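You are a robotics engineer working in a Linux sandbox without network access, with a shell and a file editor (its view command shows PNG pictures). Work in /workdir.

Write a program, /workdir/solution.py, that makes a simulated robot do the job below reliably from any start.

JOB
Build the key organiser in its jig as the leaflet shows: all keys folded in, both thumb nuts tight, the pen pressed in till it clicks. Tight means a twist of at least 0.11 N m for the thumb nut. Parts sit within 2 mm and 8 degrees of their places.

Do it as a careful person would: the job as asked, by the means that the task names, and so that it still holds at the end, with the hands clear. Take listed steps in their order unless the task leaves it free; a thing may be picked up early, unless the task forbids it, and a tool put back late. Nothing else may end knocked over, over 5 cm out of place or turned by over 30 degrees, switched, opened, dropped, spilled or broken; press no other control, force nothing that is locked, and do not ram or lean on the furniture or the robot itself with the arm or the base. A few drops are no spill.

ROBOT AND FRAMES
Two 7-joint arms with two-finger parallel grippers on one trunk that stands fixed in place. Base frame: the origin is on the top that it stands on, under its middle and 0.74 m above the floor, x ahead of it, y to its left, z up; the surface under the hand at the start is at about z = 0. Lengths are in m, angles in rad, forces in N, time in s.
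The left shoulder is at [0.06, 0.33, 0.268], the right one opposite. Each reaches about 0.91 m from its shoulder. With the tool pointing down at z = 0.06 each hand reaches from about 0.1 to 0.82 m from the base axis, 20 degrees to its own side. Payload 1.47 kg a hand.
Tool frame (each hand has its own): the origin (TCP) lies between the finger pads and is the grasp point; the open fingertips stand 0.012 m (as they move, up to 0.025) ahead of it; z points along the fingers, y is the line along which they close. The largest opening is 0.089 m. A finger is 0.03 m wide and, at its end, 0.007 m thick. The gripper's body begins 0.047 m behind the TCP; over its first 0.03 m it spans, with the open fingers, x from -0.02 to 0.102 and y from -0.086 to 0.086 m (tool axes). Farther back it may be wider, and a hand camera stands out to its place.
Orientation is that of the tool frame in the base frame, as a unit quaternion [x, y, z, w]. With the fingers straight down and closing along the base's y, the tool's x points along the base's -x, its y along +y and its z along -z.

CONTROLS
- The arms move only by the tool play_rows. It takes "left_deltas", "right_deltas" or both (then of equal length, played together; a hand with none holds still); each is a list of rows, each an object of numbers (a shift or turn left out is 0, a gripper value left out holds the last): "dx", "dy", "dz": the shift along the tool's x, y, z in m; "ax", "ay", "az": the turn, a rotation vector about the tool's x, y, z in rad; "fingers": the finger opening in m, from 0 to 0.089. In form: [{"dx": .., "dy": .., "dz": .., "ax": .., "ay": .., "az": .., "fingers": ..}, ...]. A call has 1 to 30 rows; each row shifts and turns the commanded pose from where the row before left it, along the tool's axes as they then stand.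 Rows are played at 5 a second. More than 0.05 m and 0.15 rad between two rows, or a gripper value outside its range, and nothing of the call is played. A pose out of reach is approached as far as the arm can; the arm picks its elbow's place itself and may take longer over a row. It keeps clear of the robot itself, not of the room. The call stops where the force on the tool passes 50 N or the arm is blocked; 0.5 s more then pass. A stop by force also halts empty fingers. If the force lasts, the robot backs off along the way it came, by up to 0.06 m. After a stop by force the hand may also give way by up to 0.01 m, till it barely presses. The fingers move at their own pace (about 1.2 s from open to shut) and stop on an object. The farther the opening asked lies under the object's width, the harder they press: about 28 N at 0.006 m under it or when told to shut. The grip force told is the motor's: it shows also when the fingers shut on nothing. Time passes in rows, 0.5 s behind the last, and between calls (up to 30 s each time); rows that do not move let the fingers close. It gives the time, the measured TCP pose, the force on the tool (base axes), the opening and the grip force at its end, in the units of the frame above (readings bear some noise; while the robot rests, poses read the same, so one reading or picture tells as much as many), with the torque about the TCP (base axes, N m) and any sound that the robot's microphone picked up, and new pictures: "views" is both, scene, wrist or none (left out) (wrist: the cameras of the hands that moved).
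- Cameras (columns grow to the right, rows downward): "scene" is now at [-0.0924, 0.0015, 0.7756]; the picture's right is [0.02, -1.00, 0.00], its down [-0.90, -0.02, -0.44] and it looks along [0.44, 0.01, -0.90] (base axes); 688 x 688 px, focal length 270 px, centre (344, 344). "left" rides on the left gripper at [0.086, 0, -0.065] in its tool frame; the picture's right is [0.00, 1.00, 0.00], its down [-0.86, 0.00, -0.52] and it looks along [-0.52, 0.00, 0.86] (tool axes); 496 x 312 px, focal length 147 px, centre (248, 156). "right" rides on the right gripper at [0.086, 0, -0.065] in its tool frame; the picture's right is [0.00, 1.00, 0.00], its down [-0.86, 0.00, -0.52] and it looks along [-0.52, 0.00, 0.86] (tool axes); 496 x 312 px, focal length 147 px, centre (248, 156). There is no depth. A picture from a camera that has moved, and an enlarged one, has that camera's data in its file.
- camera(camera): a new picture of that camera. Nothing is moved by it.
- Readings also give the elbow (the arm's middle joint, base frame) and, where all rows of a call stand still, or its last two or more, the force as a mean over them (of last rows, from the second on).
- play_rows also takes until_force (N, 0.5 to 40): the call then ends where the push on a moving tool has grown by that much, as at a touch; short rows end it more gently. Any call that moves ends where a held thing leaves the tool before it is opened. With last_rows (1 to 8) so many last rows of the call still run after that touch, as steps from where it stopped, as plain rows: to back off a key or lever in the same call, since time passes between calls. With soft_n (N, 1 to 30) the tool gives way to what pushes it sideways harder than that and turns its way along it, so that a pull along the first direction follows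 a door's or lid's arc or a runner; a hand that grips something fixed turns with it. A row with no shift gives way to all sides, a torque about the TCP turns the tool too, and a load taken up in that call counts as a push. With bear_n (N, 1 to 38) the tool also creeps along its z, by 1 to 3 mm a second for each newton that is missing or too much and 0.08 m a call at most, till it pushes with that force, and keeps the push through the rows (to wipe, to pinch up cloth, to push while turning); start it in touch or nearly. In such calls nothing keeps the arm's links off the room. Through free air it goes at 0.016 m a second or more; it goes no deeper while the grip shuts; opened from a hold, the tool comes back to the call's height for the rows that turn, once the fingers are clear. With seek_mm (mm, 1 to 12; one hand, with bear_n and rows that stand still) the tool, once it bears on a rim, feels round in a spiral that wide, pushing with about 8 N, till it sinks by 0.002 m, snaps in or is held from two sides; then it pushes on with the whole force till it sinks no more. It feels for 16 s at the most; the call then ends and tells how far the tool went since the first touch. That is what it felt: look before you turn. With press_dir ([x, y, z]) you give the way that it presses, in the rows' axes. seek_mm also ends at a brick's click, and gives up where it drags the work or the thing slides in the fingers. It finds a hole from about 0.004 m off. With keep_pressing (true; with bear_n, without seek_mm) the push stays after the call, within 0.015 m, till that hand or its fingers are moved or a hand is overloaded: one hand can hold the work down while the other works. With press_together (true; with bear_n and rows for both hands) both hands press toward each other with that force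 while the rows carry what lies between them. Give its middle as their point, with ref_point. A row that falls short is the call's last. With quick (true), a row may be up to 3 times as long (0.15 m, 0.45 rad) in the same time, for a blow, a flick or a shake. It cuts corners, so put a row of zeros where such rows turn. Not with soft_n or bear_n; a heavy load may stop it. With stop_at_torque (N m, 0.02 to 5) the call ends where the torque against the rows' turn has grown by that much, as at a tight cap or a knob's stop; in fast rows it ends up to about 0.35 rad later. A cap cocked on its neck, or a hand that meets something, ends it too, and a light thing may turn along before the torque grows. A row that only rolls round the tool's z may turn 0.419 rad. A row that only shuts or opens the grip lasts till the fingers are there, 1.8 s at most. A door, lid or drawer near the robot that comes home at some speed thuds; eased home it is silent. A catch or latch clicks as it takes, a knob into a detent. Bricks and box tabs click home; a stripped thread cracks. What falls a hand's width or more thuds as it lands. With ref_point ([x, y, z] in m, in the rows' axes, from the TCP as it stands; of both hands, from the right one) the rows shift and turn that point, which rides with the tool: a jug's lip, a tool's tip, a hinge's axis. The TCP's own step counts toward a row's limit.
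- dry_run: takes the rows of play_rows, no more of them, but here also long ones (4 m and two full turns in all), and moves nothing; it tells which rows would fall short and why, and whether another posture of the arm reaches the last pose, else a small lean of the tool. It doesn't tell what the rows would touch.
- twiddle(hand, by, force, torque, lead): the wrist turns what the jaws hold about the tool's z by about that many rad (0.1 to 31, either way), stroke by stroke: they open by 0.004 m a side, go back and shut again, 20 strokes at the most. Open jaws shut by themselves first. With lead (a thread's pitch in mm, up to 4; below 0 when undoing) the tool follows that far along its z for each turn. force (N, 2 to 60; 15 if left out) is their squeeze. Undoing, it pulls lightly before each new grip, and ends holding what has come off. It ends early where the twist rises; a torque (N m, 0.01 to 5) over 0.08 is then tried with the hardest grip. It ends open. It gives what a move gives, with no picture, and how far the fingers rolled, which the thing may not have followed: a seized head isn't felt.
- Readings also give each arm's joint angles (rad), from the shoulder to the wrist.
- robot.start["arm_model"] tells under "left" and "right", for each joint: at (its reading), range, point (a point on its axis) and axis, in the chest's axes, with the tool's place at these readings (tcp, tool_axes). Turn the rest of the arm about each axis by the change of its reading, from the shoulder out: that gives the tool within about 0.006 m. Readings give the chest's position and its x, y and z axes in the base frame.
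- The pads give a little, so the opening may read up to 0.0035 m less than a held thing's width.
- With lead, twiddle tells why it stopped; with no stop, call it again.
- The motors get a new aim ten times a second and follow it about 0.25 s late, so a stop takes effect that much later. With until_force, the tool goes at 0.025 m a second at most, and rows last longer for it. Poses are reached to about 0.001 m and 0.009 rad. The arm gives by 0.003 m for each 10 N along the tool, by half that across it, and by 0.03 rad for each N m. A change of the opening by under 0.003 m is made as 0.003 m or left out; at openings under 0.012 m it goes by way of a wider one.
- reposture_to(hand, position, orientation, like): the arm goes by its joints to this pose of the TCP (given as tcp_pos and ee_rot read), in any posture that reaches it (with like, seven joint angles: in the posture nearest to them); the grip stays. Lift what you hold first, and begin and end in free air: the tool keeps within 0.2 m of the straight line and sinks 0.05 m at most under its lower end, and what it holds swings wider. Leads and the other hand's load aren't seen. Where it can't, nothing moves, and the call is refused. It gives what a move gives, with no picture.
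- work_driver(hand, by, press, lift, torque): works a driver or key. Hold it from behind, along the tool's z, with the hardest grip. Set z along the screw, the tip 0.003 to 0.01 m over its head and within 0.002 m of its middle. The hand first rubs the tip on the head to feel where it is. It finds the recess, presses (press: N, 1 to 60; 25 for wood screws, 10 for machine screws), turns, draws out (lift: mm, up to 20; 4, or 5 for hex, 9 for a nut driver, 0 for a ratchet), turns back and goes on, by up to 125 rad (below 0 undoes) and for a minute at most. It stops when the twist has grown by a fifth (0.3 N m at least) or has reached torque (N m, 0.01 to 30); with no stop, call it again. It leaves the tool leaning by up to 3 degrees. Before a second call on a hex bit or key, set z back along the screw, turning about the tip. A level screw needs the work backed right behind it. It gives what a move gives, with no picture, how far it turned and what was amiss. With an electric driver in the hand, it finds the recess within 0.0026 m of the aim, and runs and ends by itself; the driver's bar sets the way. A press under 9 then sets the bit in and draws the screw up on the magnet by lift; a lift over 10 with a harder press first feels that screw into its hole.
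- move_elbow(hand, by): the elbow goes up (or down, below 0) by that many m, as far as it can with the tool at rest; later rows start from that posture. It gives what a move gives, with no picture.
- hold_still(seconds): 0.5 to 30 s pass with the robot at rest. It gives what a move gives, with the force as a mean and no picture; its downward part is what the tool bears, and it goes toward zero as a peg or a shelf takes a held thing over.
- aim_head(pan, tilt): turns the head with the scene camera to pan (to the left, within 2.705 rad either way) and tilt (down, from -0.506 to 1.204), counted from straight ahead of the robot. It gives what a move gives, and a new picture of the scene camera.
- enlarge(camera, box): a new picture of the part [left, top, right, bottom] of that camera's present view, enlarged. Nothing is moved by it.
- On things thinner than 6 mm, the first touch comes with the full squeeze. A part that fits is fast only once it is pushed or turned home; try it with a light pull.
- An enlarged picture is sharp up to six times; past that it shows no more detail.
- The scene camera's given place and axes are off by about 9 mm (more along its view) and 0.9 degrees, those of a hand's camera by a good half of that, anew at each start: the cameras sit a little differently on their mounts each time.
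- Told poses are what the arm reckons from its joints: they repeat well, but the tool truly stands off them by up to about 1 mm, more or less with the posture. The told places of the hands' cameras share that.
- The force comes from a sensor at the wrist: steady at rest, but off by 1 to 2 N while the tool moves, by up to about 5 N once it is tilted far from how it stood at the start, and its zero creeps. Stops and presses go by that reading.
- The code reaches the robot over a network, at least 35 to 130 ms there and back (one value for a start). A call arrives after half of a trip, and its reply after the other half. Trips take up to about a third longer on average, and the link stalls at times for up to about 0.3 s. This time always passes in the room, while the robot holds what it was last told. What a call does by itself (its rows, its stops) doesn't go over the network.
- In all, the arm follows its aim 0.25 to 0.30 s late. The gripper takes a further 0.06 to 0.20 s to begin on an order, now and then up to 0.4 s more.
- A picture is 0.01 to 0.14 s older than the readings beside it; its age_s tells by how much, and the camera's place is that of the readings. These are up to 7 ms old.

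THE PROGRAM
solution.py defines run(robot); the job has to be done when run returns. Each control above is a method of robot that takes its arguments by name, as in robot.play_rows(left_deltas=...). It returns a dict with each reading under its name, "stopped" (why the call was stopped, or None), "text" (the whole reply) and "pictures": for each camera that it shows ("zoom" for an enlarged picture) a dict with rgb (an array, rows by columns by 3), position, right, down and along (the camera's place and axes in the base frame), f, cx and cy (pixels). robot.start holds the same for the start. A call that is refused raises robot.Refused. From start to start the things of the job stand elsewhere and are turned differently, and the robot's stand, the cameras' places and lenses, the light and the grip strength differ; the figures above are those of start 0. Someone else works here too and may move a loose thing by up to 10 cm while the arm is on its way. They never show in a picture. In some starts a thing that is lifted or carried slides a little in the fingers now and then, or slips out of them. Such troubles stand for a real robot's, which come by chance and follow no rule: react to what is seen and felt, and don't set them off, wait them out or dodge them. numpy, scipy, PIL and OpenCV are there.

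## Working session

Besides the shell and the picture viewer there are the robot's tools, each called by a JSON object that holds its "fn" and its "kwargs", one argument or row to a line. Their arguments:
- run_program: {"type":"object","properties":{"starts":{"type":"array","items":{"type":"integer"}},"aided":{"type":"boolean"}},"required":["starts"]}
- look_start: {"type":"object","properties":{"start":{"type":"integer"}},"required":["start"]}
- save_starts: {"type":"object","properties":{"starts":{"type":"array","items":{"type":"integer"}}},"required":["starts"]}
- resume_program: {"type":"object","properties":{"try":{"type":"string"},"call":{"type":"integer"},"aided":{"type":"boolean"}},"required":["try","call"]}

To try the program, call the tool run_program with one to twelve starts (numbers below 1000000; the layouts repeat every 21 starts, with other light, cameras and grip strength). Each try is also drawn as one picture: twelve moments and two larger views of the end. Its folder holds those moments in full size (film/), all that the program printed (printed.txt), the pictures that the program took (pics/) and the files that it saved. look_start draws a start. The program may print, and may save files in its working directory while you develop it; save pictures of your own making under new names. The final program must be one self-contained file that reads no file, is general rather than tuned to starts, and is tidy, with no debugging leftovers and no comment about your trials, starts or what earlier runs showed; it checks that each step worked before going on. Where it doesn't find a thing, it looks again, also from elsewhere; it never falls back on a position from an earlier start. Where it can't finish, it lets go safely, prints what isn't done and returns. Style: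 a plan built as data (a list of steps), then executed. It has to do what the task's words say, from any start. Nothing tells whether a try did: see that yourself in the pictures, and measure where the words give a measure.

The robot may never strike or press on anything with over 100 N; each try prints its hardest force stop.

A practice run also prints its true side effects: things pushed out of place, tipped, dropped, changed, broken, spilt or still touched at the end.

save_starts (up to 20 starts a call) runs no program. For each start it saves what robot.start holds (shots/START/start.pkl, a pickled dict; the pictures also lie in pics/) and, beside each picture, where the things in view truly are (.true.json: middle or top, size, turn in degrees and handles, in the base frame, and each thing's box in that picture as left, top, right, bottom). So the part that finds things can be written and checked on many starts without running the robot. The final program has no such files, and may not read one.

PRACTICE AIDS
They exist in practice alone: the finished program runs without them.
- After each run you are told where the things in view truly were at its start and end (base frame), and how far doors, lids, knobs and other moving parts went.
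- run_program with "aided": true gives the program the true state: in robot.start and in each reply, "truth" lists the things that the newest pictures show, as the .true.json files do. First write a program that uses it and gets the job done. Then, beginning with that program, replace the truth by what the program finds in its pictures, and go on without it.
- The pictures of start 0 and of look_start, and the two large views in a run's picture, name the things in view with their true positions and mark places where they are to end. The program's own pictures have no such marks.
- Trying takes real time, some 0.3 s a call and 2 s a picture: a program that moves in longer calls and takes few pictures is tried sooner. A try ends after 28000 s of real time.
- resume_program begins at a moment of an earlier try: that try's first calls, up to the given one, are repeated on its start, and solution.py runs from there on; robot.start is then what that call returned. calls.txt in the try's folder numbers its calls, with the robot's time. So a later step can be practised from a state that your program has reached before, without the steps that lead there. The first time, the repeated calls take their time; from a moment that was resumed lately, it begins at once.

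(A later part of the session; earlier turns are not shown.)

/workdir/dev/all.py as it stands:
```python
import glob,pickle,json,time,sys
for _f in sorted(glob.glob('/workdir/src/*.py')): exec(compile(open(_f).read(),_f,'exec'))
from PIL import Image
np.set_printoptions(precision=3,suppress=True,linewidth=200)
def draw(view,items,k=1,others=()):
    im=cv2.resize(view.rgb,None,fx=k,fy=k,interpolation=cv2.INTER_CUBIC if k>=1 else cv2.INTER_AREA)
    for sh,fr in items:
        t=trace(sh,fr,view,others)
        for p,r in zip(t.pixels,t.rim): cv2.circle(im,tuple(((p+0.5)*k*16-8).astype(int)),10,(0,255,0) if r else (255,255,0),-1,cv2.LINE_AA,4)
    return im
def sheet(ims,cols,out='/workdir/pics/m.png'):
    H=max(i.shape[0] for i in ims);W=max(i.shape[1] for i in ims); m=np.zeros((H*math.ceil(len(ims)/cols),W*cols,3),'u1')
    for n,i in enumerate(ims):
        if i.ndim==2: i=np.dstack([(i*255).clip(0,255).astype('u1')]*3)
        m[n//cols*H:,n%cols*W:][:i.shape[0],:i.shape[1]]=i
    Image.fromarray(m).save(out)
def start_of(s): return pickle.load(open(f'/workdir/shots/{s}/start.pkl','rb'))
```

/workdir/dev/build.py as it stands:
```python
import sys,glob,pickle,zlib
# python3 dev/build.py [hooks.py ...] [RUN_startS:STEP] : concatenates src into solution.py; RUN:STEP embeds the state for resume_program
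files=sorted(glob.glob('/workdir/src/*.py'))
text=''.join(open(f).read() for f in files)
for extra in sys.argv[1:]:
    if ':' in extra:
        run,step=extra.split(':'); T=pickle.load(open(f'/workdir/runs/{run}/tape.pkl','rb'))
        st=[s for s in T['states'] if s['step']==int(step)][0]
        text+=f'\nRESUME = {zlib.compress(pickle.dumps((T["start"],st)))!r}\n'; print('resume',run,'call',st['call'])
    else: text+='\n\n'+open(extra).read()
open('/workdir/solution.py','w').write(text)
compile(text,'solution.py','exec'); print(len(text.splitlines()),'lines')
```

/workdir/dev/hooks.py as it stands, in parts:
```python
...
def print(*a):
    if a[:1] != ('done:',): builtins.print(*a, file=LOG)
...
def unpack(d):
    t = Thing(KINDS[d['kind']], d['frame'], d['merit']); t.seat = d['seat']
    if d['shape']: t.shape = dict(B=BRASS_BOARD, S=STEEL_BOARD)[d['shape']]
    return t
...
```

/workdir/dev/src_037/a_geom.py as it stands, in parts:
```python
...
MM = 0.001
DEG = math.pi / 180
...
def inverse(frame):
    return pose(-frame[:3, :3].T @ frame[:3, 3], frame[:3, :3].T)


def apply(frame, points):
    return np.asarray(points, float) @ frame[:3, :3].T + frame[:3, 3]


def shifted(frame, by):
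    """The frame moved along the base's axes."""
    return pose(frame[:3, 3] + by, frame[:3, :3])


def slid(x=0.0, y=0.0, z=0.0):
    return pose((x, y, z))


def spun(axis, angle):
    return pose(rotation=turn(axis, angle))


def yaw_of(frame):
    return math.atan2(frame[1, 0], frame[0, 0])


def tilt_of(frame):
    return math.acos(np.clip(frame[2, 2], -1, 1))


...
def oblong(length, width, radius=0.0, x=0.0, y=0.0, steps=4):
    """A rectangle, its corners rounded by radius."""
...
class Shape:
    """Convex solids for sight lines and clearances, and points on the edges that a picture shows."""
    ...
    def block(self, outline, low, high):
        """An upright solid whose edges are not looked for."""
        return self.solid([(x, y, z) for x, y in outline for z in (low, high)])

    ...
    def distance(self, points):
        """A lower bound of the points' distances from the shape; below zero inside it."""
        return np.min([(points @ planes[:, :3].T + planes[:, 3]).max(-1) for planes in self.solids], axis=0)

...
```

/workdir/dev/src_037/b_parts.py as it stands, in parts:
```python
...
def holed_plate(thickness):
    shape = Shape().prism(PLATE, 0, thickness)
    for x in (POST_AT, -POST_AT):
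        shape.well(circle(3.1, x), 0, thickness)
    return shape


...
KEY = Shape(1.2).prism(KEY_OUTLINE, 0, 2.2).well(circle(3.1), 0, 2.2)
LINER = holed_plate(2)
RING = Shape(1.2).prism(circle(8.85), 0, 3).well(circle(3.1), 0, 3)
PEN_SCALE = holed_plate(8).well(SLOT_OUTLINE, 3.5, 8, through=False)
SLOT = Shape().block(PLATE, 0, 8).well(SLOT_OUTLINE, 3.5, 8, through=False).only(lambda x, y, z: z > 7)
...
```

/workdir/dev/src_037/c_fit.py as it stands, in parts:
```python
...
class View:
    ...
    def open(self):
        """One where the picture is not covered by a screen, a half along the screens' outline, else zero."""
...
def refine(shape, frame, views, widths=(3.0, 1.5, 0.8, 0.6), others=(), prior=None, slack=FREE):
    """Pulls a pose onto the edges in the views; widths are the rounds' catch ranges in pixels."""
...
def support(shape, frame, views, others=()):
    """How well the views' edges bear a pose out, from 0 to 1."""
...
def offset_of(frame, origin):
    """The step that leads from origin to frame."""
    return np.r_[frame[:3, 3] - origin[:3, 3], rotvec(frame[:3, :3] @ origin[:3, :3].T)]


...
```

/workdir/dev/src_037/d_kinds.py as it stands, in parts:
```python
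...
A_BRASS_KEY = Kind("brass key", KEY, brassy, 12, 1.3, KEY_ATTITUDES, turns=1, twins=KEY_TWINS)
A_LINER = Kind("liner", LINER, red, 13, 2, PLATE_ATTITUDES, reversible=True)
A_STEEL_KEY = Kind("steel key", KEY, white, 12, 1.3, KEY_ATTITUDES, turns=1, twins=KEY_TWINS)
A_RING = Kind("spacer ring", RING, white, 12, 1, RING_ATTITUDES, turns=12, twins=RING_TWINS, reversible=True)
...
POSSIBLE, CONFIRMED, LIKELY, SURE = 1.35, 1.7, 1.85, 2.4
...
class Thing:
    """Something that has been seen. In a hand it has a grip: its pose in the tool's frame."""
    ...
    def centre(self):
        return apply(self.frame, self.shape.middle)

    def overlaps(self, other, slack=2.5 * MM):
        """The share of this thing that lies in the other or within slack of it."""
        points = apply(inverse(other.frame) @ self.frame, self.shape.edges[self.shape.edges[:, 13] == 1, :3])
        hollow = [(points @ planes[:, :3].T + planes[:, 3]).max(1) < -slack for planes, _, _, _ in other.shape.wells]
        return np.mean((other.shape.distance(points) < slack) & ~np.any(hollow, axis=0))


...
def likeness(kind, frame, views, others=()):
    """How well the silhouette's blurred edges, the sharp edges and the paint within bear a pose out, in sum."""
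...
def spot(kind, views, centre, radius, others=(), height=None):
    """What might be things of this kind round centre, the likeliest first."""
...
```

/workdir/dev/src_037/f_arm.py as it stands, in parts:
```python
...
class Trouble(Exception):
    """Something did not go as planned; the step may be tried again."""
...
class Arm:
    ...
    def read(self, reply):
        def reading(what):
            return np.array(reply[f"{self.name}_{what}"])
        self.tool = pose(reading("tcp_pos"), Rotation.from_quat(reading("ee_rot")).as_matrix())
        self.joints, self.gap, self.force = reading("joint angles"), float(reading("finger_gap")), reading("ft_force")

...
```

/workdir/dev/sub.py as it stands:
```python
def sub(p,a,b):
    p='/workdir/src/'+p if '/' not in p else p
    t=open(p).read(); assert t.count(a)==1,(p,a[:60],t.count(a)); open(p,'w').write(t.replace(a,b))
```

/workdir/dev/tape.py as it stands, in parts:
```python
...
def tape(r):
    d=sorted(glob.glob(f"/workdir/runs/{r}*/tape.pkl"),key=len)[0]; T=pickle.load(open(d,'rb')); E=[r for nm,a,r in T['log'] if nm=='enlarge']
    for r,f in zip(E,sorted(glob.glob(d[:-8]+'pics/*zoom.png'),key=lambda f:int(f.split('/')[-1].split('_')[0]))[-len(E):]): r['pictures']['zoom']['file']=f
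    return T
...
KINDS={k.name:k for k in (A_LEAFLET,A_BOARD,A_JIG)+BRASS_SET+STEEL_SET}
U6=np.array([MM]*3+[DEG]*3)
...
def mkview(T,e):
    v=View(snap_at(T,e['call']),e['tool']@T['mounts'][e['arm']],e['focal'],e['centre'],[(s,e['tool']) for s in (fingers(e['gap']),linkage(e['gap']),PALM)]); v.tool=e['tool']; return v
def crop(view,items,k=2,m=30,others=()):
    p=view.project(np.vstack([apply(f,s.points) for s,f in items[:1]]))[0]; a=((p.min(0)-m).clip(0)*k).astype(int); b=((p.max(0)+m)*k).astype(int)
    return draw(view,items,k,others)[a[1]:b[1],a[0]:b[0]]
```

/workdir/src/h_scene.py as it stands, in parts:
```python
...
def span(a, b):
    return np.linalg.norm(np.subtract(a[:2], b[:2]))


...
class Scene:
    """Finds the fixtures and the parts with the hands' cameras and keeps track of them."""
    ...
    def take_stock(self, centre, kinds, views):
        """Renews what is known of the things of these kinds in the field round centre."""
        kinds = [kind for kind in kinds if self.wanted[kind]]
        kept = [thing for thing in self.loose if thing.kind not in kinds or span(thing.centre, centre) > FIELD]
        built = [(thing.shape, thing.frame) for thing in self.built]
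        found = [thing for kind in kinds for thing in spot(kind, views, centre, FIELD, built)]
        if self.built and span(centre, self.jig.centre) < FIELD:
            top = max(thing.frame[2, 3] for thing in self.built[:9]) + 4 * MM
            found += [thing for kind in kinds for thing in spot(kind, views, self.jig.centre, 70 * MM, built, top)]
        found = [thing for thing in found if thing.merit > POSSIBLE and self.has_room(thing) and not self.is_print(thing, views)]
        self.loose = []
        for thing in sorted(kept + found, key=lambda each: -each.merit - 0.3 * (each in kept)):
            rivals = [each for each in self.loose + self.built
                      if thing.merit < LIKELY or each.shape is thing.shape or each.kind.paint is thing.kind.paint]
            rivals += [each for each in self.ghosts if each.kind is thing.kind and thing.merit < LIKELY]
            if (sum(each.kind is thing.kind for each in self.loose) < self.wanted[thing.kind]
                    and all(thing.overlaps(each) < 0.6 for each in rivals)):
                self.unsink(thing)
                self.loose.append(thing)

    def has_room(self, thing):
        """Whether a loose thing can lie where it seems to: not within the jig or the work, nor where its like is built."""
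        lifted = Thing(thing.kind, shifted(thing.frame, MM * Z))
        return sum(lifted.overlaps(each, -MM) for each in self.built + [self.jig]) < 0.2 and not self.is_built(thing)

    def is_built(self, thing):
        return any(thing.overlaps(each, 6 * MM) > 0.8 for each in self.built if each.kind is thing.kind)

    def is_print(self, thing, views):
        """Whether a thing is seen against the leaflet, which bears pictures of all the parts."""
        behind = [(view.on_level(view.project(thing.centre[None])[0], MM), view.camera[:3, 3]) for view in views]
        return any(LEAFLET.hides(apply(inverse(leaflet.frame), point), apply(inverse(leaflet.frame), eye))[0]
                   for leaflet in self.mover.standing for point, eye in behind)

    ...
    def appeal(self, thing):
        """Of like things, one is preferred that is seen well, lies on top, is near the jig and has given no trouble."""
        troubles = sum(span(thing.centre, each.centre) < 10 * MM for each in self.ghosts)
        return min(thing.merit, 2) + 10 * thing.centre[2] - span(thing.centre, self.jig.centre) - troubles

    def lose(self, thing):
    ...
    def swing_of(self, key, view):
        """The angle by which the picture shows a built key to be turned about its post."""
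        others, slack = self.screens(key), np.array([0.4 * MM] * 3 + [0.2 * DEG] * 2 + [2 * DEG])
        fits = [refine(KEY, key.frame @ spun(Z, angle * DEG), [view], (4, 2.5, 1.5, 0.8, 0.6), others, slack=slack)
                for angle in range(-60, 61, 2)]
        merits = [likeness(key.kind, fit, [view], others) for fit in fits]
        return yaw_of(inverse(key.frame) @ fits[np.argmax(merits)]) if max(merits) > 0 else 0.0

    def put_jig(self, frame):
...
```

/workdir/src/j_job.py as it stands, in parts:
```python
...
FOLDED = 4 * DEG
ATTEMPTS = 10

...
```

```bash
cd /workdir; grep -v "jig True" runs/040_start0/log.txt | cut -c1-150
```

```text
STEP 3
 #0 INJECT -9
 #8 bore 2 {} [247.8 113.   45.3] [-0.4  0.   2.5] None
 #8 arc from gap 16.3 z 20.5 F [-0.4  0.   2.5]
 #9 arc to gap 16.3 F [1.1 0.3 2.8] None
 #10 INJECT 9
 #18 bore 2 {} [270.2  90.1  45.2] [-0.2  0.3  2.4] None
 #18 arc from gap 16.3 z 20.4 F [-0.2  0.3  2.4]
 #19 arc to gap 16.8 F [1.2 1.4 2.7] None
 #27 swing brass key -8.9 seat yaw -45.0 like 1.63 at 0: 1.22 err [ 2.68 -0.37  0.83] t0 y-54.0
 #36 bore 2 {} [243.4 110.   45.3] [-0.4  0.   2.8] None
 #36 arc from gap 16.3 z 20.5 F [-0.4  0.   2.8]
 #37 arc to gap 16.3 F [ 0.  -0.6  3.6] None
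a brass key stood out by 9 degrees
 #45 swing brass key -0.2 seat yaw -45.1 like 1.73 at 0: 1.75 err [ 1.45 -0.71  0.88] t0 y-45.0
 #45 swing brass key 10.8 seat yaw 134.9 like 1.22 at 0: 0.39 err [0.68 0.7  0.87] t0 y146.0
 #54 bore 2 {} [265.9  85.5  45.3] [-0.3  0.2  3. ] None
 #54 arc from gap 16.3 z 20.5 F [-0.3  0.2  3. ]
 #55 arc to gap 16.3 F [-0.8  0.   3.7] None
a brass key stood out by 11 degrees
 #63 swing brass key -0.4 seat yaw -45.3 like 1.81 at 0: 1.76 err [ 1.34 -1.72  1.01] t0 y-46.0
 #63 swing brass key 1.1 seat yaw 134.7 like 1.55 at 0: 1.66 err [ 0.14 -0.34  1.  ] t0 y136.0
 #63 INJECT -40
 #72 bore 2 {} [247.7 113.1  45.3] [-0.4  0.1  2.9] None
 #72 arc from gap 16.3 z 20.5 F [-0.4  0.1  2.9]
 #73 arc to gap 16.3 F [0.1 0.9 3.3] None
 #74 INJECT 6
 #82 bore 2 {} [270.   89.9  45.3] [-0.5  2.   2.4] None
 #82 arc from gap 16.3 z 20.5 F [-0.5  2.   2.4]
 #83 arc to gap 16.8 F [0.  2.2 3.3] None
 #90 swing brass key -39.5 seat yaw -45.2 like 1.65 at 0: 0.61 err [ 1.14 -0.33  0.17] t0 y-85.0
 #101 bore 2 {} [229.2 102.9  45.6] [-0.7  0.6  3.1] None
 #101 arc from gap 16.1 z 20.8 F [-0.7  0.6  3.1]
 #102 arc to gap 16.3 F [-2.  -0.9  3.5] None
a brass key stood out by 40 degrees
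 #110 swing brass key -1.6 seat yaw -45.1 like 1.69 at 0: 1.75 err [ 0.93 -0.64  0.54] t0 y-47.0
 #110 swing brass key 8.4 seat yaw 134.9 like 1.69 at 0: 0.59 err [-0.22  1.56  0.49] t0 y143.0
 #118 bore 2 {} [268.1  85.8  45.3] [-0.6  0.3  2.9] None
 #118 arc from gap 16.3 z 20.5 F [-0.6  0.3  2.9]
 #119 arc to gap 16.3 F [-1.8  0.5  3.8] None
a brass key stood out by 8 degrees
 #126 swing brass key -1.8 seat yaw -45.1 like 1.64 at 0: 1.72 err [ 0.72 -0.83  0.62] t0 y-47.0
 #126 swing brass key 1.2 seat yaw 134.9 like 1.34 at 0: 1.48 err [-1.06  0.96  0.57] t0 y136.0
 #126 INJECT -9
 #134 bore 2 {} [248.5 112.5  45.3] [-0.4  0.4  2.8] None
 #134 arc from gap 16.3 z 20.5 F [-0.4  0.4  2.8]
 #135 arc to gap 16.8 F [0.3 2.  2.9] None
 #136 INJECT -9
 #144 bore 2 {} [270.3  89.5  45.5] [-0.8  0.3  2.9] None
 #144 arc from gap 16.3 z 20.7 F [-0.8  0.3  2.9]
 #145 arc to gap 16.3 F [-1.8  0.6  3.9] None
 #150 swing brass key -7.5 seat yaw -45.4 like 1.79 at 0: 1.31 err [1.49 0.12 0.49] t0 y-53.0
 #160 bore 2 {} [245.8 108.8  45.7] [-0.9  0.3  2.8] None
 #160 arc from gap 16.1 z 20.9 F [-0.9  0.3  2.8]
 #161 arc to gap 16.3 F [ 0.2 -1.6  3.1] None
a brass key stood out by 8 degrees
 #169 swing brass key -0.4 seat yaw -45.3 like 1.69 at 0: 1.70 err [ 0.57 -1.01  0.43] t0 y-46.0
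 #169 swing brass key -6.3 seat yaw 134.7 like 1.01 at 0: 0.58 err [-0.99  0.88  0.41] t0 y128.0
 #178 bore 2 {} [273.4  90.9  45.7] [-0.5  0.2  2.7] None
 #178 arc from gap 16.3 z 20.9 F [-0.5  0.2  2.7]
 #179 arc to gap 16.3 F [1.1 0.2 2.6] None
a brass key stood out by 6 degrees
 #187 swing brass key -0.3 seat yaw -45.2 like 1.71 at 0: 1.72 err [ 0.41 -0.92  0.53] t0 y-46.0
 #187 swing brass key -2.0 seat yaw 134.8 like 1.71 at 0: 1.17 err [-0.05  1.19  0.53] t0 y133.0
 #187 INJECT -25
 #195 bore 2 {} [248.  111.6  45.3] [-0.4  0.6  2.9] None
 #195 arc from gap 16.8 z 20.5 F [-0.4  0.6  2.9]
 #196 arc to gap 16.3 F [0.9 1.3 3.4] None
 #197 INJECT 6
 #205 bore 2 {} [269.9  90.   45.3] [-0.8  0.4  2.6] None
 #205 arc from gap 16.3 z 20.5 F [-0.8  0.4  2.6]
 #206 arc to gap 16.3 F [0.3 1.3 3.1] None
 #213 swing brass key -25.8 seat yaw -45.2 like 1.68 at 0: 0.75 err [ 1.08 -0.58  0.46] t0 y-71.0
 #226 bore 2 {} [236.1 103.8  45.6] [-0.8  0.7  2.9] None
 #226 arc from gap 16.1 z 20.8 F [-0.8  0.7  2.9]
 #227 arc to gap 16.3 F [0.3 0.  3.4] None
a brass key stood out by 26 degrees
 #235 swing brass key -1.2 seat yaw -44.8 like 1.67 at 0: 1.73 err [ 0.28 -1.39  0.39] t0 y-46.0
 #235 swing brass key 7.7 seat yaw 135.2 like 1.73 at 0: 0.56 err [-0.55  1.15  0.38] t0 y143.0
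 #243 bore 2 {} [267.3  87.2  45.2] [-0.8  0.2  2.6] None
 #243 arc from gap 16.3 z 20.4 F [-0.8  0.2  2.6]
 #244 arc to gap 16.3 F [-1.  -0.3  3.8] None
a brass key stood out by 8 degrees
 #251 swing brass key -1.1 seat yaw -45.1 like 1.66 at 0: 1.72 err [ 0.82 -1.75  0.57] t0 y-46.0
 #251 swing brass key 1.3 seat yaw 134.9 like 0.90 at 0: 1.08 err [-1.11 -0.09  0.56] t0 y136.0
Traceback (most recent call last):
  File "solution.py", line 2489, in run
    try: _run(TAPE)
         ~~~~^^^^^^
  File "solution.py", line 2364, in run
    while left and builder.do(left[0]):
                   ~~~~~~~~~~^^^^^^^^^
  File "solution.py", line 2463, in do
    return _do(s, step)
  File "solution.py", line 1966, in do
    step.method(self, step)
    ~~~~~~~~~~~^^^^^^^^^^^^
  File "solution.py", line 2538, in rounds
    raise SystemExit
SystemExit

rss 531 calls 251 cpu 59 time 483.3
```

```bash
cd /workdir; cat dev/tape.py; grep -h "swing" runs/039_*/log.txt runs/040_*/log.txt | awk '{t=$NF; sub("y","",t); d=t-$8; d=(d+540)%360-180; e=$5-d; printf "%s %s %s est %.1f true %.1f err %.1f\n",$1,$3,$10,$5,d,e}' | awk '{e=$NF<0?-$NF:$NF; if(e>1.2) print}'
```

```text
exec(open('/workdir/dev/all.py').read())
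def tape(r):
    d=sorted(glob.glob(f"/workdir/runs/{r}*/tape.pkl"),key=len)[0]; T=pickle.load(open(d,'rb')); E=[r for nm,a,r in T['log'] if nm=='enlarge']
    for r,f in zip(E,sorted(glob.glob(d[:-8]+'pics/*zoom.png'),key=lambda f:int(f.split('/')[-1].split('_')[0]))[-len(E):]): r['pictures']['zoom']['file']=f
    return T
def show(T,a,b,h=None,n=260):
    for i in range(a-1,min(b,len(T['log']))):
        nm,ar,r=T['log'][i]
        if isinstance(r,str): print(i+1,nm,'REFUSED',r[:n]); continue
        if nm in('enlarge','dry_run'): continue
        k=h or ('left' if 'left_deltas' in ar or ar.get('hand')=='left' else 'right')
        rows=ar.get(k+'_deltas',[])
        print(i+1,nm,k[0],len(rows),{a:b for a,b in ar.items() if 'deltas' not in a and a not in('hand','position','orientation','like')},r['time_s'],np.array(r[k+'_tcp_pos'])*1000,'F',r[k+'_ft_force'],'T',r[k+'_ft_torque'],'g',round(r[k+'_finger_gap']*1000,1),(r['stopped'] or '')[:n])
def pics(T,idx,k=1): return [cv2.resize(T['log'][i-1][2]['pictures']['zoom']['rgb'],None,fx=k,fy=k,interpolation=cv2.INTER_AREA) for i in idx]
def aims(T):
    """yields call number, hand, rows, args, aim, tool, reply"""
    aim={}; last={}
    for i,(nm,ar,r) in enumerate(T['log']):
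        if isinstance(r,str) or nm in('enlarge','dry_run'): continue
        for k in ('left','right'):
            tool=pose(r[k+'_tcp_pos'],Rotation.from_quat(r[k+'_ee_rot']).as_matrix())
            if nm=='reposture_to' and ar['hand']==k: aim[k]=pose(ar['position'],Rotation.from_quat(ar['orientation']).as_matrix())
            elif k+'_deltas' in ar and k in aim:
                for row in ar[k+'_deltas']: aim[k]=aim[k]@pose([row.get(c,0) for c in('dx','dy','dz')],turn([row.get(c,0) for c in('ax','ay','az')],1))
            else: continue
            yield i+1,k,nm,ar,aim[k],tool,r
            if r['stopped']: aim[k]=tool
def snap_at(T,n):
    """the joined picture whose last tile is call n"""
    log=T['log']; i=n-1; idx=[]
    while log[i][0]=='enlarge': idx.insert(0,i); i-=1
    boxes=np.array([log[i][1]['box'] for i in idx]); cols=len(set(boxes[:,0]))
    ims=[np.array(Image.open(log[i][2]['pictures']['zoom']['file']).convert('RGB')) for i in idx]
    return np.vstack([np.hstack(ims[k:k+cols]) for k in range(0,len(ims),cols)])
def fit(im,w=620): return cv2.resize(im,None,fx=w/im.shape[1],fy=w/im.shape[1],interpolation=cv2.INTER_AREA)
KINDS={k.name:k for k in (A_LEAFLET,A_BOARD,A_JIG)+BRASS_SET+STEEL_SET}
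U6=np.array([MM]*3+[DEG]*3)
def views_of_run(r):
    V=pickle.load(open(f'/workdir/runs/{r}/views.pkl','rb'))
    for e in V:
        v=View(e['rgb'],e['camera'],e['focal'],e['centre'],[(s,e['tool']) for s in (fingers(e['gap']),linkage(e['gap']),PALM)]); v.tool=e['tool']; e['view']=v
    return V
def mkview(T,e):
    v=View(snap_at(T,e['call']),e['tool']@T['mounts'][e['arm']],e['focal'],e['centre'],[(s,e['tool']) for s in (fingers(e['gap']),linkage(e['gap']),PALM)]); v.tool=e['tool']; return v
def crop(view,items,k=2,m=30,others=()):
    p=view.project(np.vstack([apply(f,s.points) for s,f in items[:1]]))[0]; a=((p.min(0)-m).clip(0)*k).astype(int); b=((p.max(0)+m)*k).astype(int)
    return draw(view,items,k,others)[a[1]:b[1],a[0]:b[0]]
#387 steel 0.98 est 3.7 true -0.2 err 3.9
#263 brass 1.56 est -20.8 true -19.3 err -1.5
```

```bash
cd /workdir; export OMP_NUM_THREADS=1; cat > /tmp/t2.py <<'EOF'
exec(open('/workdir/dev/tape.py').read())
T=tape('039_start14'); e=[v for v in T['views'] if v['call']==387][0]; v=mkview(T,e)
nxt=[w for w in T['views'] if w['call']>387][0]; base=nxt['base']
built=[(KINDS[k],base@s) for k,s in e['built']]
ims=[]
for i,(kind,fr) in enumerate(built):
    if kind is not A_STEEL_KEY: continue
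    others=[(k.shape,f) for j,(k,f) in enumerate(built) if j!=i]
    slack=np.array([0.4*MM]*3+[0.2*DEG]*2+[2*DEG])
    fits=[refine(KEY,fr@spun(Z,a*DEG),[v],(4,2.5,1.5,.8,.6),others,slack=slack) for a in range(-60,61,2)]
    m=[likeness(kind,f,[v],others) for f in fits]
    for k in np.argsort(m)[::-1][:7]: print(i,-60+2*k,round(m[k],2),round(support(KEY,fits[k],[v],others),2),(offset_of(fits[k],fr)/U6).round(1))
    ims.append(crop(v,[(KEY,fits[np.argmax(m)])],3,50,others))
h=max(i.shape[0] for i in ims)
Image.fromarray(np.hstack([np.pad(i,((0,h-i.shape[0]),(0,5),(0,0))) for i in ims])).save('/workdir/pics/m.png')
EOF
python3 /tmp/t2.py
```

```text
4 8 1.21 0.39 [-0.3  0.4 -0.3  0.   0.   3.7]
4 -10 1.17 0.28 [-0.4  0.5 -0.3 -0.   0.  -9.2]
4 10 0.77 0.34 [-0.3  0.4 -0.3  0.   0.   5.7]
4 -14 0.67 0.29 [  0.2   0.2   0.1  -0.    0.  -15.2]
4 -12 0.67 0.28 [ -0.2   0.2  -0.1  -0.   -0.  -14. ]
4 12 0.65 0.29 [-0.3  0.9 -0.1 -0.   0.  12.6]
4 -16 0.65 0.3 [  0.    0.2   0.   -0.   -0.  -16.1]
5 -16 2.2 0.85 [  0.   -0.    0.1   0.   -0.  -24.4]
5 -18 2.2 0.85 [  0.   -0.    0.1  -0.   -0.  -24.4]
5 -22 2.2 0.85 [  0.   -0.    0.1  -0.   -0.  -24.4]
5 -20 2.2 0.85 [  0.   -0.    0.1  -0.   -0.  -24.4]
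5 -26 2.2 0.85 [  0.   -0.    0.1  -0.   -0.  -24.5]
5 -24 2.2 0.85 [  0.   -0.    0.1  -0.   -0.  -24.4]
5 -28 2.2 0.85 [  0.   -0.    0.1  -0.   -0.  -24.5]
```

View /workdir/pics/m.png

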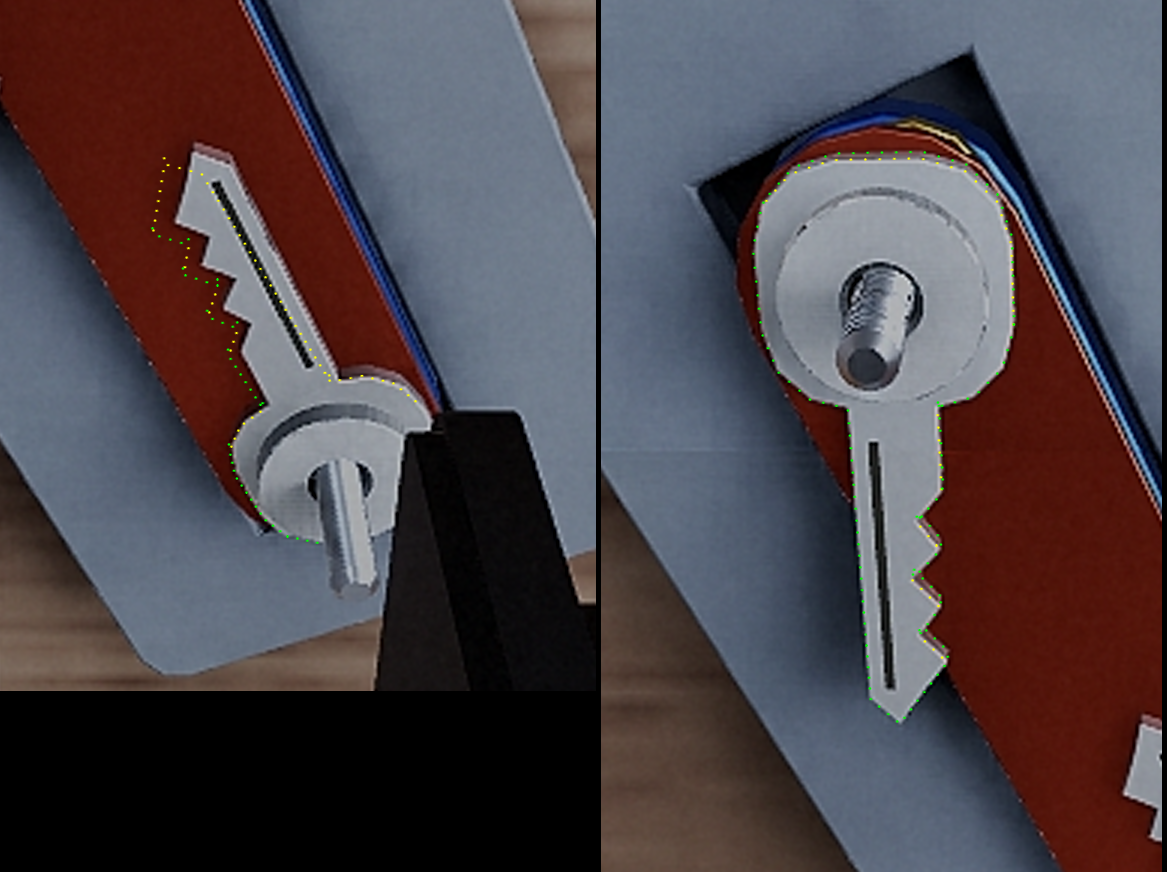

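```bash
cd /workdir; export OMP_NUM_THREADS=1; cat > /tmp/t3.py <<'EOF'
exec(open('/workdir/dev/tape.py').read())
import sys,time
for run in sys.argv[1:]:
  T=tape(run); out=[]
  for n,e in enumerate(T['views']):
    if e['why']!='fold_in': continue
    v=mkview(T,e); base=T['views'][n+1]['base'] if n+1<len(T['views']) else e['base']
    truth=next(r['truth'] for _,_,r in T['log'][:e['call']][::-1] if not isinstance(r,str) and r.get('truth'))
    built=[(KINDS[k],base@s) for k,s in e['built']]; kk=A_STEEL_KEY if len(built)>4 else A_BRASS_KEY
    for i,(kind,fr) in enumerate(built):
        if kind is not kk: continue
        others=[(k.shape,f) for j,(k,f) in enumerate(built) if j!=i]
        slack=np.array([0.4*MM]*3+[0.2*DEG]*2+[2*DEG])
        fits=[refine(KEY,fr@spun(Z,a*DEG),[v],(4,2.5,1.5,.8,.6),others,slack=slack) for a in range(-60,61,3)]
        m=np.array([support(KEY,f,[v],others) for f in fits]); ang=np.array([yaw_of(inverse(fr)@f) for f in fits])/DEG
        b=np.argmax(m); c=apply(fits[b],KEY.middle)
        t=min([x for x in truth if kind.name.split()[0] in x['name']],key=lambda x:np.linalg.norm(c-x['centre']))
        d=(t['yaw']-yaw_of(fr)/DEG+540)%360-180
        out.append(f"{kind.name[0]}{ang[b]-d:+.1f}/{m[b]:.2f}/{m[np.abs(ang-ang[b])>2.5].max():.2f}")
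  print(run,*out,flush=True)
EOF
(python3 /tmp/t3.py 039_start53 039_start2 039_start5 039_start0 > /tmp/a.txt &  python3 /tmp/t3.py 039_start7 039_start14 040_start0 > /tmp/b.txt; wait); cat /tmp/a.txt /tmp/b.txt
```

```text
039_start53 b+0.6/0.59/0.32 b-0.1/0.64/0.37 s+0.2/0.58/0.34 s-0.3/0.67/0.35
039_start2 b-0.9/0.52/0.36 b-0.5/0.58/0.30 b-0.7/0.55/0.38 b-0.2/0.55/0.37 b-0.2/0.61/0.39 b+0.4/0.44/0.31 b-0.4/0.59/0.39 b-0.4/0.44/0.35 b-0.3/0.59/0.38 b-1.5/0.43/0.33 b-0.2/0.58/0.39 b-0.2/0.50/0.39 b-0.4/0.57/0.38 b-0.5/0.52/0.29 s+0.7/0.53/0.41 s-0.4/0.70/0.40
039_start5 b+0.3/0.53/0.34 b+0.1/0.56/0.30 b-0.4/0.57/0.37 b+0.8/0.53/0.29 s-0.3/0.67/0.36 s-0.5/0.80/0.46 s+0.5/0.74/0.31 s+0.5/0.74/0.41
039_start0 b-0.3/0.55/0.34 b+0.2/0.56/0.26 b+0.1/0.69/0.42 b+0.4/0.59/0.27 b+0.0/0.76/0.44 b+0.4/0.72/0.34 b-0.1/0.75/0.42 b+0.4/0.74/0.31 b-0.2/0.75/0.46 b+0.3/0.74/0.30 b-0.2/0.76/0.44 b+0.5/0.71/0.33 b-0.1/0.78/0.45 b+0.4/0.74/0.37 b-0.6/0.67/0.40 b+0.5/0.56/0.30 b+0.3/0.78/0.46 b+0.5/0.74/0.33 b+0.3/0.80/0.42 b+0.3/0.74/0.38
039_start7 b-0.2/0.56/0.33 b-0.1/0.62/0.35 b-0.0/0.62/0.44 b-0.8/0.67/0.43 b-0.1/0.63/0.45 b-0.4/0.65/0.36 b+0.0/0.62/0.45 b-0.6/0.62/0.35 b-0.3/0.62/0.44 b-0.7/0.63/0.34 b-0.5/0.63/0.45 b-0.4/0.64/0.37 b-0.6/0.80/0.46 b+0.3/0.71/0.28 s+0.5/0.63/0.44 s-0.4/0.73/0.35 s+0.1/0.60/0.46 s-0.2/0.72/0.30 s-0.4/0.81/0.43 s+0.2/0.76/0.37
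039_start14 b-0.5/0.73/0.45 b-0.5/0.79/0.33 s+0.2/0.78/0.39 s-0.4/0.84/0.43 s-0.3/0.64/0.37 s-0.2/0.85/0.44 s-0.6/0.72/0.37 s+0.0/0.83/0.37 s-0.6/0.71/0.34 s-0.4/0.82/0.34
040_start0 b+0.1/0.62/0.40 b-0.4/0.63/0.35 b-0.2/0.56/0.41 b-0.2/0.61/0.35 b+0.3/0.54/0.42 b-0.3/0.64/0.30 b+0.2/0.79/0.40 b+0.1/0.69/0.38 b+0.2/0.74/0.44 b+0.2/0.68/0.34 b+0.2/0.72/0.42 b+0.2/0.68/0.30 b+0.0/0.62/0.39 b+0.5/0.77/0.40 b+0.1/0.72/0.33 b+0.5/0.77/0.39 b+0.4/0.70/0.34 b-0.2/0.78/0.38 b+0.0/0.76/0.40 b+0.2/0.71/0.35 b+0.2/0.72/0.45 b-0.1/0.70/0.35 b-0.2/0.74/0.45 b+0.3/0.71/0.31
```

```bash
cd /workdir; cat > /tmp/e3.py <<'EOF'
exec(open('/workdir/dev/sub.py').read())
sub('h_scene.py','''                for angle in range(-60, 61, 2)]
        merits = [likeness(key.kind, fit, [view], others) for fit in fits]
        return yaw_of(inverse(key.frame) @ fits[np.argmax(merits)]) if max(merits) > 0 else 0.0
''','''                for angle in range(-60, 61, 3)]
        merits = [support(KEY, fit, [view], others) for fit in fits]
        if max(merits) < 0.3:
            raise Trouble(f"a {key.kind.name} cannot be made out on its post")
        return yaw_of(inverse(key.frame) @ fits[np.argmax(merits)])
''')
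EOF
python3 /tmp/e3.py; python3 dev/build.py dev/hooks.py dev/inject.py; grep -n "def fold_in" -A32 src/j_job.py; grep -v "confirm\| over \|closed\| held \|lies\|seated\|stock\|twiddle\|lowered\|jig True\|bore\|STEP" runs/039_start2/log.txt | cut -c1-170 | tail -22
```

```text
2528 lines
305:    def fold_in(self, step):
306-        """Looks at the keys that lie on top, before they are covered, and swings in one that stands out."""
307-        scene = self.scene
308-        view = self.look_down_at(scene.jig.centre).snap(box_round(JIG, scene.jig.frame, 2 * MM), 4)
309-        if not scene.sight_jig(view):
310-            scene.find_jig()
311-            raise Trouble("the jig was not where it had been")
312-        for key in (thing for thing in scene.built if thing.kind is step.kind):
313-            angle = scene.swing_of(key, view)
314-            if abs(angle) > FOLDED:
315-                self.swing_in(key, angle)
316-                raise Trouble(f"a {key.kind.name} stood out by {abs(angle) / DEG:.0f} degrees")
317-
318-    def swing_in(self, key, angle):
319-        """Sets the open fingers astride the blade of a key that stands out at this angle, and pushes it round its post."""
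320-        angles = np.linspace(angle, -math.copysign(PLAY_ASTRIDE, angle), 5)
321-        arcs = np.array([[spun(Z, each) @ tool for each in angles] for tool in ASTRIDE_BLADE])
322-        arm, index = self.mover.go_to_best([[hoisted(arc[0]), arc[0], arc[-1]] for arc in key.frame @ arcs])
323-        self.scene.sight_jig(arm.snap(box_round(JIG, self.scene.jig.frame, 2 * MM), 4))
324-        arc = key.frame @ arcs[index]
325-        arm.reach(shifted(arc[0], 8 * MM * Z), gap=GAP_ASTRIDE)
326-        arm.feel(shifted(arc[0], -2 * MM * Z), 2)
327-        arm.bear(2)
328-        arm.move(*(shifted(tool, Z * (arm.aim[2, 3] - tool[2, 3])) for tool in arc), until_force=15)
329-        self.draw_back(arm)
330-
331-    def screw_on(self, step):
332-        """Sets a nut on its post, turns it down till it is tight, and makes sure of that with a firmer twist."""
333-        arm = self.fetch(step)
334-        if not self.scene.is_threaded(arm.held):
335-            if self.lower(arm, step, 3) > step.entry - 1:
336-                arm.bear(6, seek_mm=2)
337-            else:
  #437 reposture_to refused: it found no way there; nothing moved
  #438 reposture_to refused: it found no way there; nothing moved
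  #439 reposture_to refused: it found no way there; nothing moved
  #440 reposture_to refused: it found no way there; nothing moved
the spacer ring cannot be taken: there is no room for the fingers
the spacer ring cannot be taken: there is no room for the fingers
the fingers did not close on the spacer ring as they should
the spacer ring is not where it was seen
the spacer ring cannot be taken: there is no room for the fingers
the spacer ring cannot be taken: there is no room for the fingers
the spacer ring is not where it was seen
 #639 laid spacer  2.50 [340, -60, 8] t51
 #667 INJECT 14
 #676 arc from gap 0.0 z 26.5 F [0.5 0.1 5.6]
 #679 INJECT 25
 #687 arc from gap 0.0 z 26.5 F [ 0.4 -0.1  5.2]
 #696 swing steel key 0.8 seat yaw -54.1 like 1.84 at 0: 1.73 err [ 0.03 -0.88 -1.11] t0 y-54.0
 #696 swing steel key -0.3 seat yaw 125.9 like 1.92 at 0: 1.86 err [-1.27 -0.47 -1.09] t0 y126.0
 #782 laid thumb n 2.88 [339, -60, 6] t0
 #848 handed over
  #858 play_rows says ['the right tool went since the first touch: [0.0001, -0.0025, -0.002]', 'heard: snap']
rss 643 calls 862 cpu 312 time 1480.0
```

```bash
cd /workdir; awk '/STEP 7/,/STEP 9/' runs/039_start2/log.txt | cut -c1-200
```

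```text
STEP 7
 #392 over right fit cost 0.1 w18 lean0  [ 1.29  0.79  0.01  1.29 -0.01  1.07 -0.27]
 #398 confirm right spacer  2.62 [235, 307, 19] t3 96 err [0.41 0.48 0.8 ] t0 y-90.0
 #401 closed gap 18.0 bite 5.0 grip-plan [-0.21 -0.03 -0.02]
 #410 held [ 0.52  0.05  0.52  0.31  4.59 -0.02] 0.58 gap 18.0 err [0.87 1.33 1.04] t3 y-120.0
 #410 jig True [ 0.07  0.52 -0.23 -0.12  0.02 -0.06] z-0.4 sup 0.65 posts [-0.39 -0.22] -0.03
 #412 lowered to 3.6 of 18.8 F [ 0.4 -0.1  1.3] off [0.37 0.51] t=534.6 err [0.43 1.23 0.38] t1 y-120.0
 #420 jig True [ 0.06 -0.17  0.13 -0.03  0.05 -0.02] z-0.3 sup 0.64 posts [-0.66  0.23] 0.33
 #420 lies True [0.51 0.55 0.54] [ 0.33 -0.23  0.21 -0.51  0.4   0.  ]
 #420 seated True err [-0.56  0.43 -0.06] t0 y-124.0
STEP 8
 #422 over right fit cost 1.7 w18 lean4 floor [ 1.29  0.79 -0.01  1.29 -0.07  1.04  1.29]
 #428 confirm right spacer  2.74 [273, 307, 16] t42 174 err [-0.21 -0.37  0.85] t43 y-91.0
the fingers did not close on the spacer ring as they should
  #435 reposture_to refused: it found no way there; nothing moved
  #436 reposture_to refused: it found no way there; nothing moved
  #437 reposture_to refused: it found no way there; nothing moved
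  #438 reposture_to refused: it found no way there; nothing moved
  #439 reposture_to refused: it found no way there; nothing moved
  #440 reposture_to refused: it found no way there; nothing moved
 #451 stock ['spacer  2.04 [225, 152, 26] t57']
the spacer ring cannot be taken: there is no room for the fingers
 #461 stock ['spacer  1.86 [262, 100, 25] t45']
the spacer ring cannot be taken: there is no room for the fingers
 #471 stock ['spacer  1.86 [226, 151, 28] t83']
 #474 over right lay cost 7.5 w18 lean0 floor [ 1.21  0.29  0.03  2.1  -0.01  0.76  0.47]
 #480 confirm right spacer  1.85 [225, 162, 33] t56 -144 err [ 17.4  -17.66   5.14] t0 y-124.0
 #482 over right lay cost 7.1 w18 lean22  [ 1.37  0.24 -0.02  2.2  -0.61  0.6   1.59]
 #488 confirm right spacer  1.76 [226, 155, 28] t89 35 err [ 18.29 -24.64   0.42] t0 y-124.0
the fingers did not close on the spacer ring as they should
 #503 stock ['spacer  1.94 [227, 152, 26] t90']
 #506 over right lay cost 7.9 w4 lean0  [ 1.22  0.31  0.02  2.05 -0.01  0.78  2.3 ]
 #513 confirm right spacer  1.86 [226, 146, 39] t84 35 err [ 19.13 -33.93  10.7 ] t0 y-125.0
 #516 over left lay cost 7.0 w18 lean22  [ 0.51 -0.35 -0.03  2.79  0.39  0.95 -2.41]
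the spacer ring is not where it was seen
 #532 stock ['spacer  2.00 [225, 152, 28] t77']
 #535 over left lay cost 7.3 w18 lean0 floor [ 0.83 -0.58  0.05  2.99  0.03  0.73  1.64]
 #541 confirm left spacer  1.96 [226, 155, 26] t60 -145 err [ 18.54 -25.14  -1.87] t0 y-125.0
 #543 over left lay cost 9.9 w18 lean22 floor [ 0.53 -0.41 -0.02  2.85  0.4   0.95  0.77]
 #550 confirm left spacer  2.06 [224, 155, 25] t51 -144 err [ 17.26 -24.78  -2.56] t0 y-125.0
the spacer ring cannot be taken: there is no room for the fingers
 #558 stock ['spacer  1.99 [227, 152, 26] t90']
 #561 over right lay cost 7.9 w4 lean0  [ 1.2   0.28  0.02  2.09 -0.01  0.76  2.26]
 #567 confirm right spacer  1.89 [226, 148, 35] t84 38 err [ 19.12 -32.35   7.19] t0 y-125.0
 #571 over right lay cost 7.7 w18 lean40  [1.09 1.01 0.03 0.91 0.2  1.88 0.33]
 #578 confirm right spacer  2.29 [224, 154, 26] t24 -144 err [ 17.01 -26.18  -1.9 ] t0 y-125.0
the spacer ring cannot be taken: there is no room for the fingers
 #587 stock ['spacer  1.91 [227, 152, 27] t90']
 #590 over right lay cost 8.0 w4 lean22  [ 1.34  0.52  0.03  1.7  -0.29  1.22 -0.59]
the spacer ring is not where it was seen
 #607 stock ['spacer  2.01 [269, 307, 18] t89']
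 #610 over right lay cost 7.7 w18 lean0 floor [ 1.24  0.8   0.02  1.27 -0.01  1.07 -0.04]
 #617 confirm right spacer  2.51 [270, 307, 17] t90 83 err [-0.02  0.36  0.16] t90 y-6.0
 #620 over right lay cost 8.1 w4 lean0  [ 1.23  0.83  0.07  1.22 -0.06  1.09 -1.84]
 #627 confirm right spacer  2.50 [269, 307, 18] t89 83 err [-0.85  0.24  1.47] t90 y-6.0
 #630 closed gap 3.2 bite 3.5 grip-plan [-0.19 -0.06 -0.21]
 #639 laid spacer  2.50 [340, -60, 8] t51
 #642 over left fit cost 2.1 w18 lean15 floor [ 0.79  0.38  0.04  1.93  0.21  1.03 -2.44]
 #649 confirm left spacer  2.65 [340, -63, 2] t0 0 err [ 0.48 -0.42  0.17] t180 y-35.0
 #652 closed gap 18.0 bite 2.2 grip-plan [-0.03  0.    0.74]
 #659 held [0.41 0.02 0.12 0.08 0.14 1.04] 0.59 gap 18.0 err [-0.08 -0.4   0.15] t179 y90.0
 #659 jig True [ 0.34 -0.06  0.48  0.02 -0.21  0.06] z0.2 sup 0.62 posts [-0.31  0.07] 0.18
 #661 lowered to 0.1 of 18.8 F [0.1 0.2 1. ] off [-0.51  0.09] t=930.4 err [ 0.51 -0.17  0.35] t180 y90.0
 #667 jig True [-0.15  0.01 -0.16  0.    0.01  0.01] z0.0 sup 0.66 posts [-0.36  0.08] 0.21
 #667 lies True [0.61 0.64 0.65] [-0.02  0.03  0.71  0.55  0.52 -0.  ]
 #667 seated True err [ 55.19 -75.74   0.13] t0 y-125.0
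STEP 9
```

```bash
cd /workdir; cat > /tmp/e4.py <<'EOF'
exec(open('/workdir/dev/sub.py').read())
H='h_scene.py'
sub(H,'''        """Whether a loose thing can lie where it seems to: not within the jig or the work, nor where its like is built."""
        lifted = Thing(thing.kind, shifted(thing.frame, MM * Z))
        return sum(lifted.overlaps(each, -MM) for each in self.built + [self.jig]) < 0.2 and not self.is_built(thing)
''','''        """Whether a loose thing can lie where it seems to: not within the jig or the work, nor where its like is built."""
        lifted, points = Thing(thing.kind, shifted(thing.frame, MM * Z)), apply(thing.frame, thing.shape.skin)
        buried = any(UNDER_LINER.distance(apply(inverse(each.frame), points)).min() < 0
                     for each in self.built if each.kind is A_LINER)
        sunk = sum(lifted.overlaps(each, -MM) for each in self.built + [self.jig]) >= 0.2
        return not (buried or sunk or self.is_built(thing))
''')
sub(H,'''        found = [thing for thing in found if thing.merit > POSSIBLE and self.has_room(thing) and not self.is_print(thing, views)]
''','''        found = [thing for thing in found if thing.merit > POSSIBLE and self.doubts(thing) < 3
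                 and self.has_room(thing) and not self.is_print(thing, views)]
''')
sub(H,'''        troubles = sum(span(thing.centre, each.centre) < 10 * MM for each in self.ghosts)
        return min(thing.merit, 2) + 10 * thing.centre[2] - span(thing.centre, self.jig.centre) - troubles
''','''        return min(thing.merit, 2) + 10 * thing.centre[2] - span(thing.centre, self.jig.centre) - self.doubts(thing)

    def doubts(self, thing):
        """How often a thing of this kind was doubted at this spot."""
        return sum(span(thing.centre, each.centre) < 10 * MM for each in self.ghosts if each.kind is thing.kind)
''')
sub('b_parts.py','''LINER = holed_plate(2)
''','''LINER = holed_plate(2)
UNDER_LINER = Shape().block(oblong(112, 18), -20, -2)
''')
sub('j_job.py','ATTEMPTS = 10','ATTEMPTS = 14')
EOF
python3 /tmp/e4.py; python3 dev/build.py dev/hooks.py dev/inject.py; grep -n "def distance" -A16 src/a_geom.py; grep -n "def block" -A8 src/a_geom.py; cat dev/all.py
cat > /tmp/t4.py <<'EOF'
exec(open('/workdir/dev/kin.py').read())
T=tape('039_start2'); st=[s for s in T['states'] if s['step']==8][0]
c=Scene.__new__(Scene); c.jig=unpack(st['jig']); c.base=st['base']; c.built=[unpack(d) for d in st['built']]
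seen=set()
for e in T['views']:
    for d in e['loose']:
        if d['kind']=='spacer ring' and e['call']>420:
            t=unpack(d); k=tuple((t.centre/MM).round())
            if k not in seen: seen.add(k); print(e['call'],k,round(tilt_of(t.frame)/DEG),c.has_room(t))
for x,y,z in ((0,0,11),(0,8,11),(0,0,8.5),(20,0,13.2),(0,24,4.6)): print(x,y,z,c.has_room(Thing(A_RING,c.base@slid(x*MM,y*MM,z*MM))))
EOF
python3 /tmp/t4.py
```

```text
2536 lines
225:    def distance(self, points):
226-        """A lower bound of the points' distances from the shape; below zero inside it."""
227-        return np.min([(points @ planes[:, :3].T + planes[:, 3]).max(-1) for planes in self.solids], axis=0)
228-
229-    def hides(self, points, eye, owners=None):
230-        """Which of the points lie behind the shape as seen from eye, all in the shape's own frame."""
231-        hidden = np.zeros(len(points), bool)
232-        for index, planes in enumerate(self.solids):
233-            start = points @ planes[:, :3].T + planes[:, 3] + 0.1 * MM
234-            rate = planes[:, :3] @ eye + planes[:, 3] - start
235-            crossing = -start / np.where(np.abs(rate) < 1e-12, 1e-12, rate)
236-            behind = np.where(rate < 0, crossing, 0).max(1).clip(0) < np.where(rate >= 0, crossing, 1).min(1)
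237-            hidden |= behind if owners is None else behind & (owners != index)
238-        return hidden
239-
240-    def outline(self, eye):
241-        """Indices of the edge points that face eye, and which of them lie on the silhouette."""
139:    def block(self, outline, low, high):
140-        """An upright solid whose edges are not looked for."""
141-        return self.solid([(x, y, z) for x, y in outline for z in (low, high)])
142-
143-    def prism(self, outline, low, high, paint=1):
144-        return self.loft([np.c_[outline, np.full(len(outline), z)] for z in (low, high)], paint)
145-
146-    def loft(self, rings, paint=1):
147-        """A solid through rings of points that run anticlockwise about the way from the first to the last."""
import glob,pickle,json,time,sys
for _f in sorted(glob.glob('/workdir/src/*.py')): exec(compile(open(_f).read(),_f,'exec'))
from PIL import Image
np.set_printoptions(precision=3,suppress=True,linewidth=200)
def draw(view,items,k=1,others=()):
    im=cv2.resize(view.rgb,None,fx=k,fy=k,interpolation=cv2.INTER_CUBIC if k>=1 else cv2.INTER_AREA)
    for sh,fr in items:
        t=trace(sh,fr,view,others)
        for p,r in zip(t.pixels,t.rim): cv2.circle(im,tuple(((p+0.5)*k*16-8).astype(int)),10,(0,255,0) if r else (255,255,0),-1,cv2.LINE_AA,4)
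    return im
def sheet(ims,cols,out='/workdir/pics/m.png'):
    H=max(i.shape[0] for i in ims);W=max(i.shape[1] for i in ims); m=np.zeros((H*math.ceil(len(ims)/cols),W*cols,3),'u1')
    for n,i in enumerate(ims):
        if i.ndim==2: i=np.dstack([(i*255).clip(0,255).astype('u1')]*3)
        m[n//cols*H:,n%cols*W:][:i.shape[0],:i.shape[1]]=i
    Image.fromarray(m).save(out)
def start_of(s): return pickle.load(open(f'/workdir/shots/{s}/start.pkl','rb'))
424 (np.float64(271.0), np.float64(304.0), np.float64(15.0)) 40 True
476 (np.float64(226.0), np.float64(151.0), np.float64(28.0)) 83 False
484 (np.float64(225.0), np.float64(162.0), np.float64(33.0)) 56 True
509 (np.float64(227.0), np.float64(152.0), np.float64(26.0)) 90 False
519 (np.float64(226.0), np.float64(146.0), np.float64(39.0)) 84 True
537 (np.float64(225.0), np.float64(152.0), np.float64(28.0)) 77 False
546 (np.float64(226.0), np.float64(155.0), np.float64(26.0)) 60 False
574 (np.float64(226.0), np.float64(148.0), np.float64(35.0)) 84 True
593 (np.float64(227.0), np.float64(152.0), np.float64(27.0)) 90 False
613 (np.float64(269.0), np.float64(307.0), np.float64(18.0)) 89 True
623 (np.float64(270.0), np.float64(307.0), np.float64(17.0)) 90 True
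645 (np.float64(340.0), np.float64(-60.0), np.float64(8.0)) 51 True
0 0 11 True
0 8 11 True
0 0 8.5 True
20 0 13.2 True
0 24 4.6 True
```

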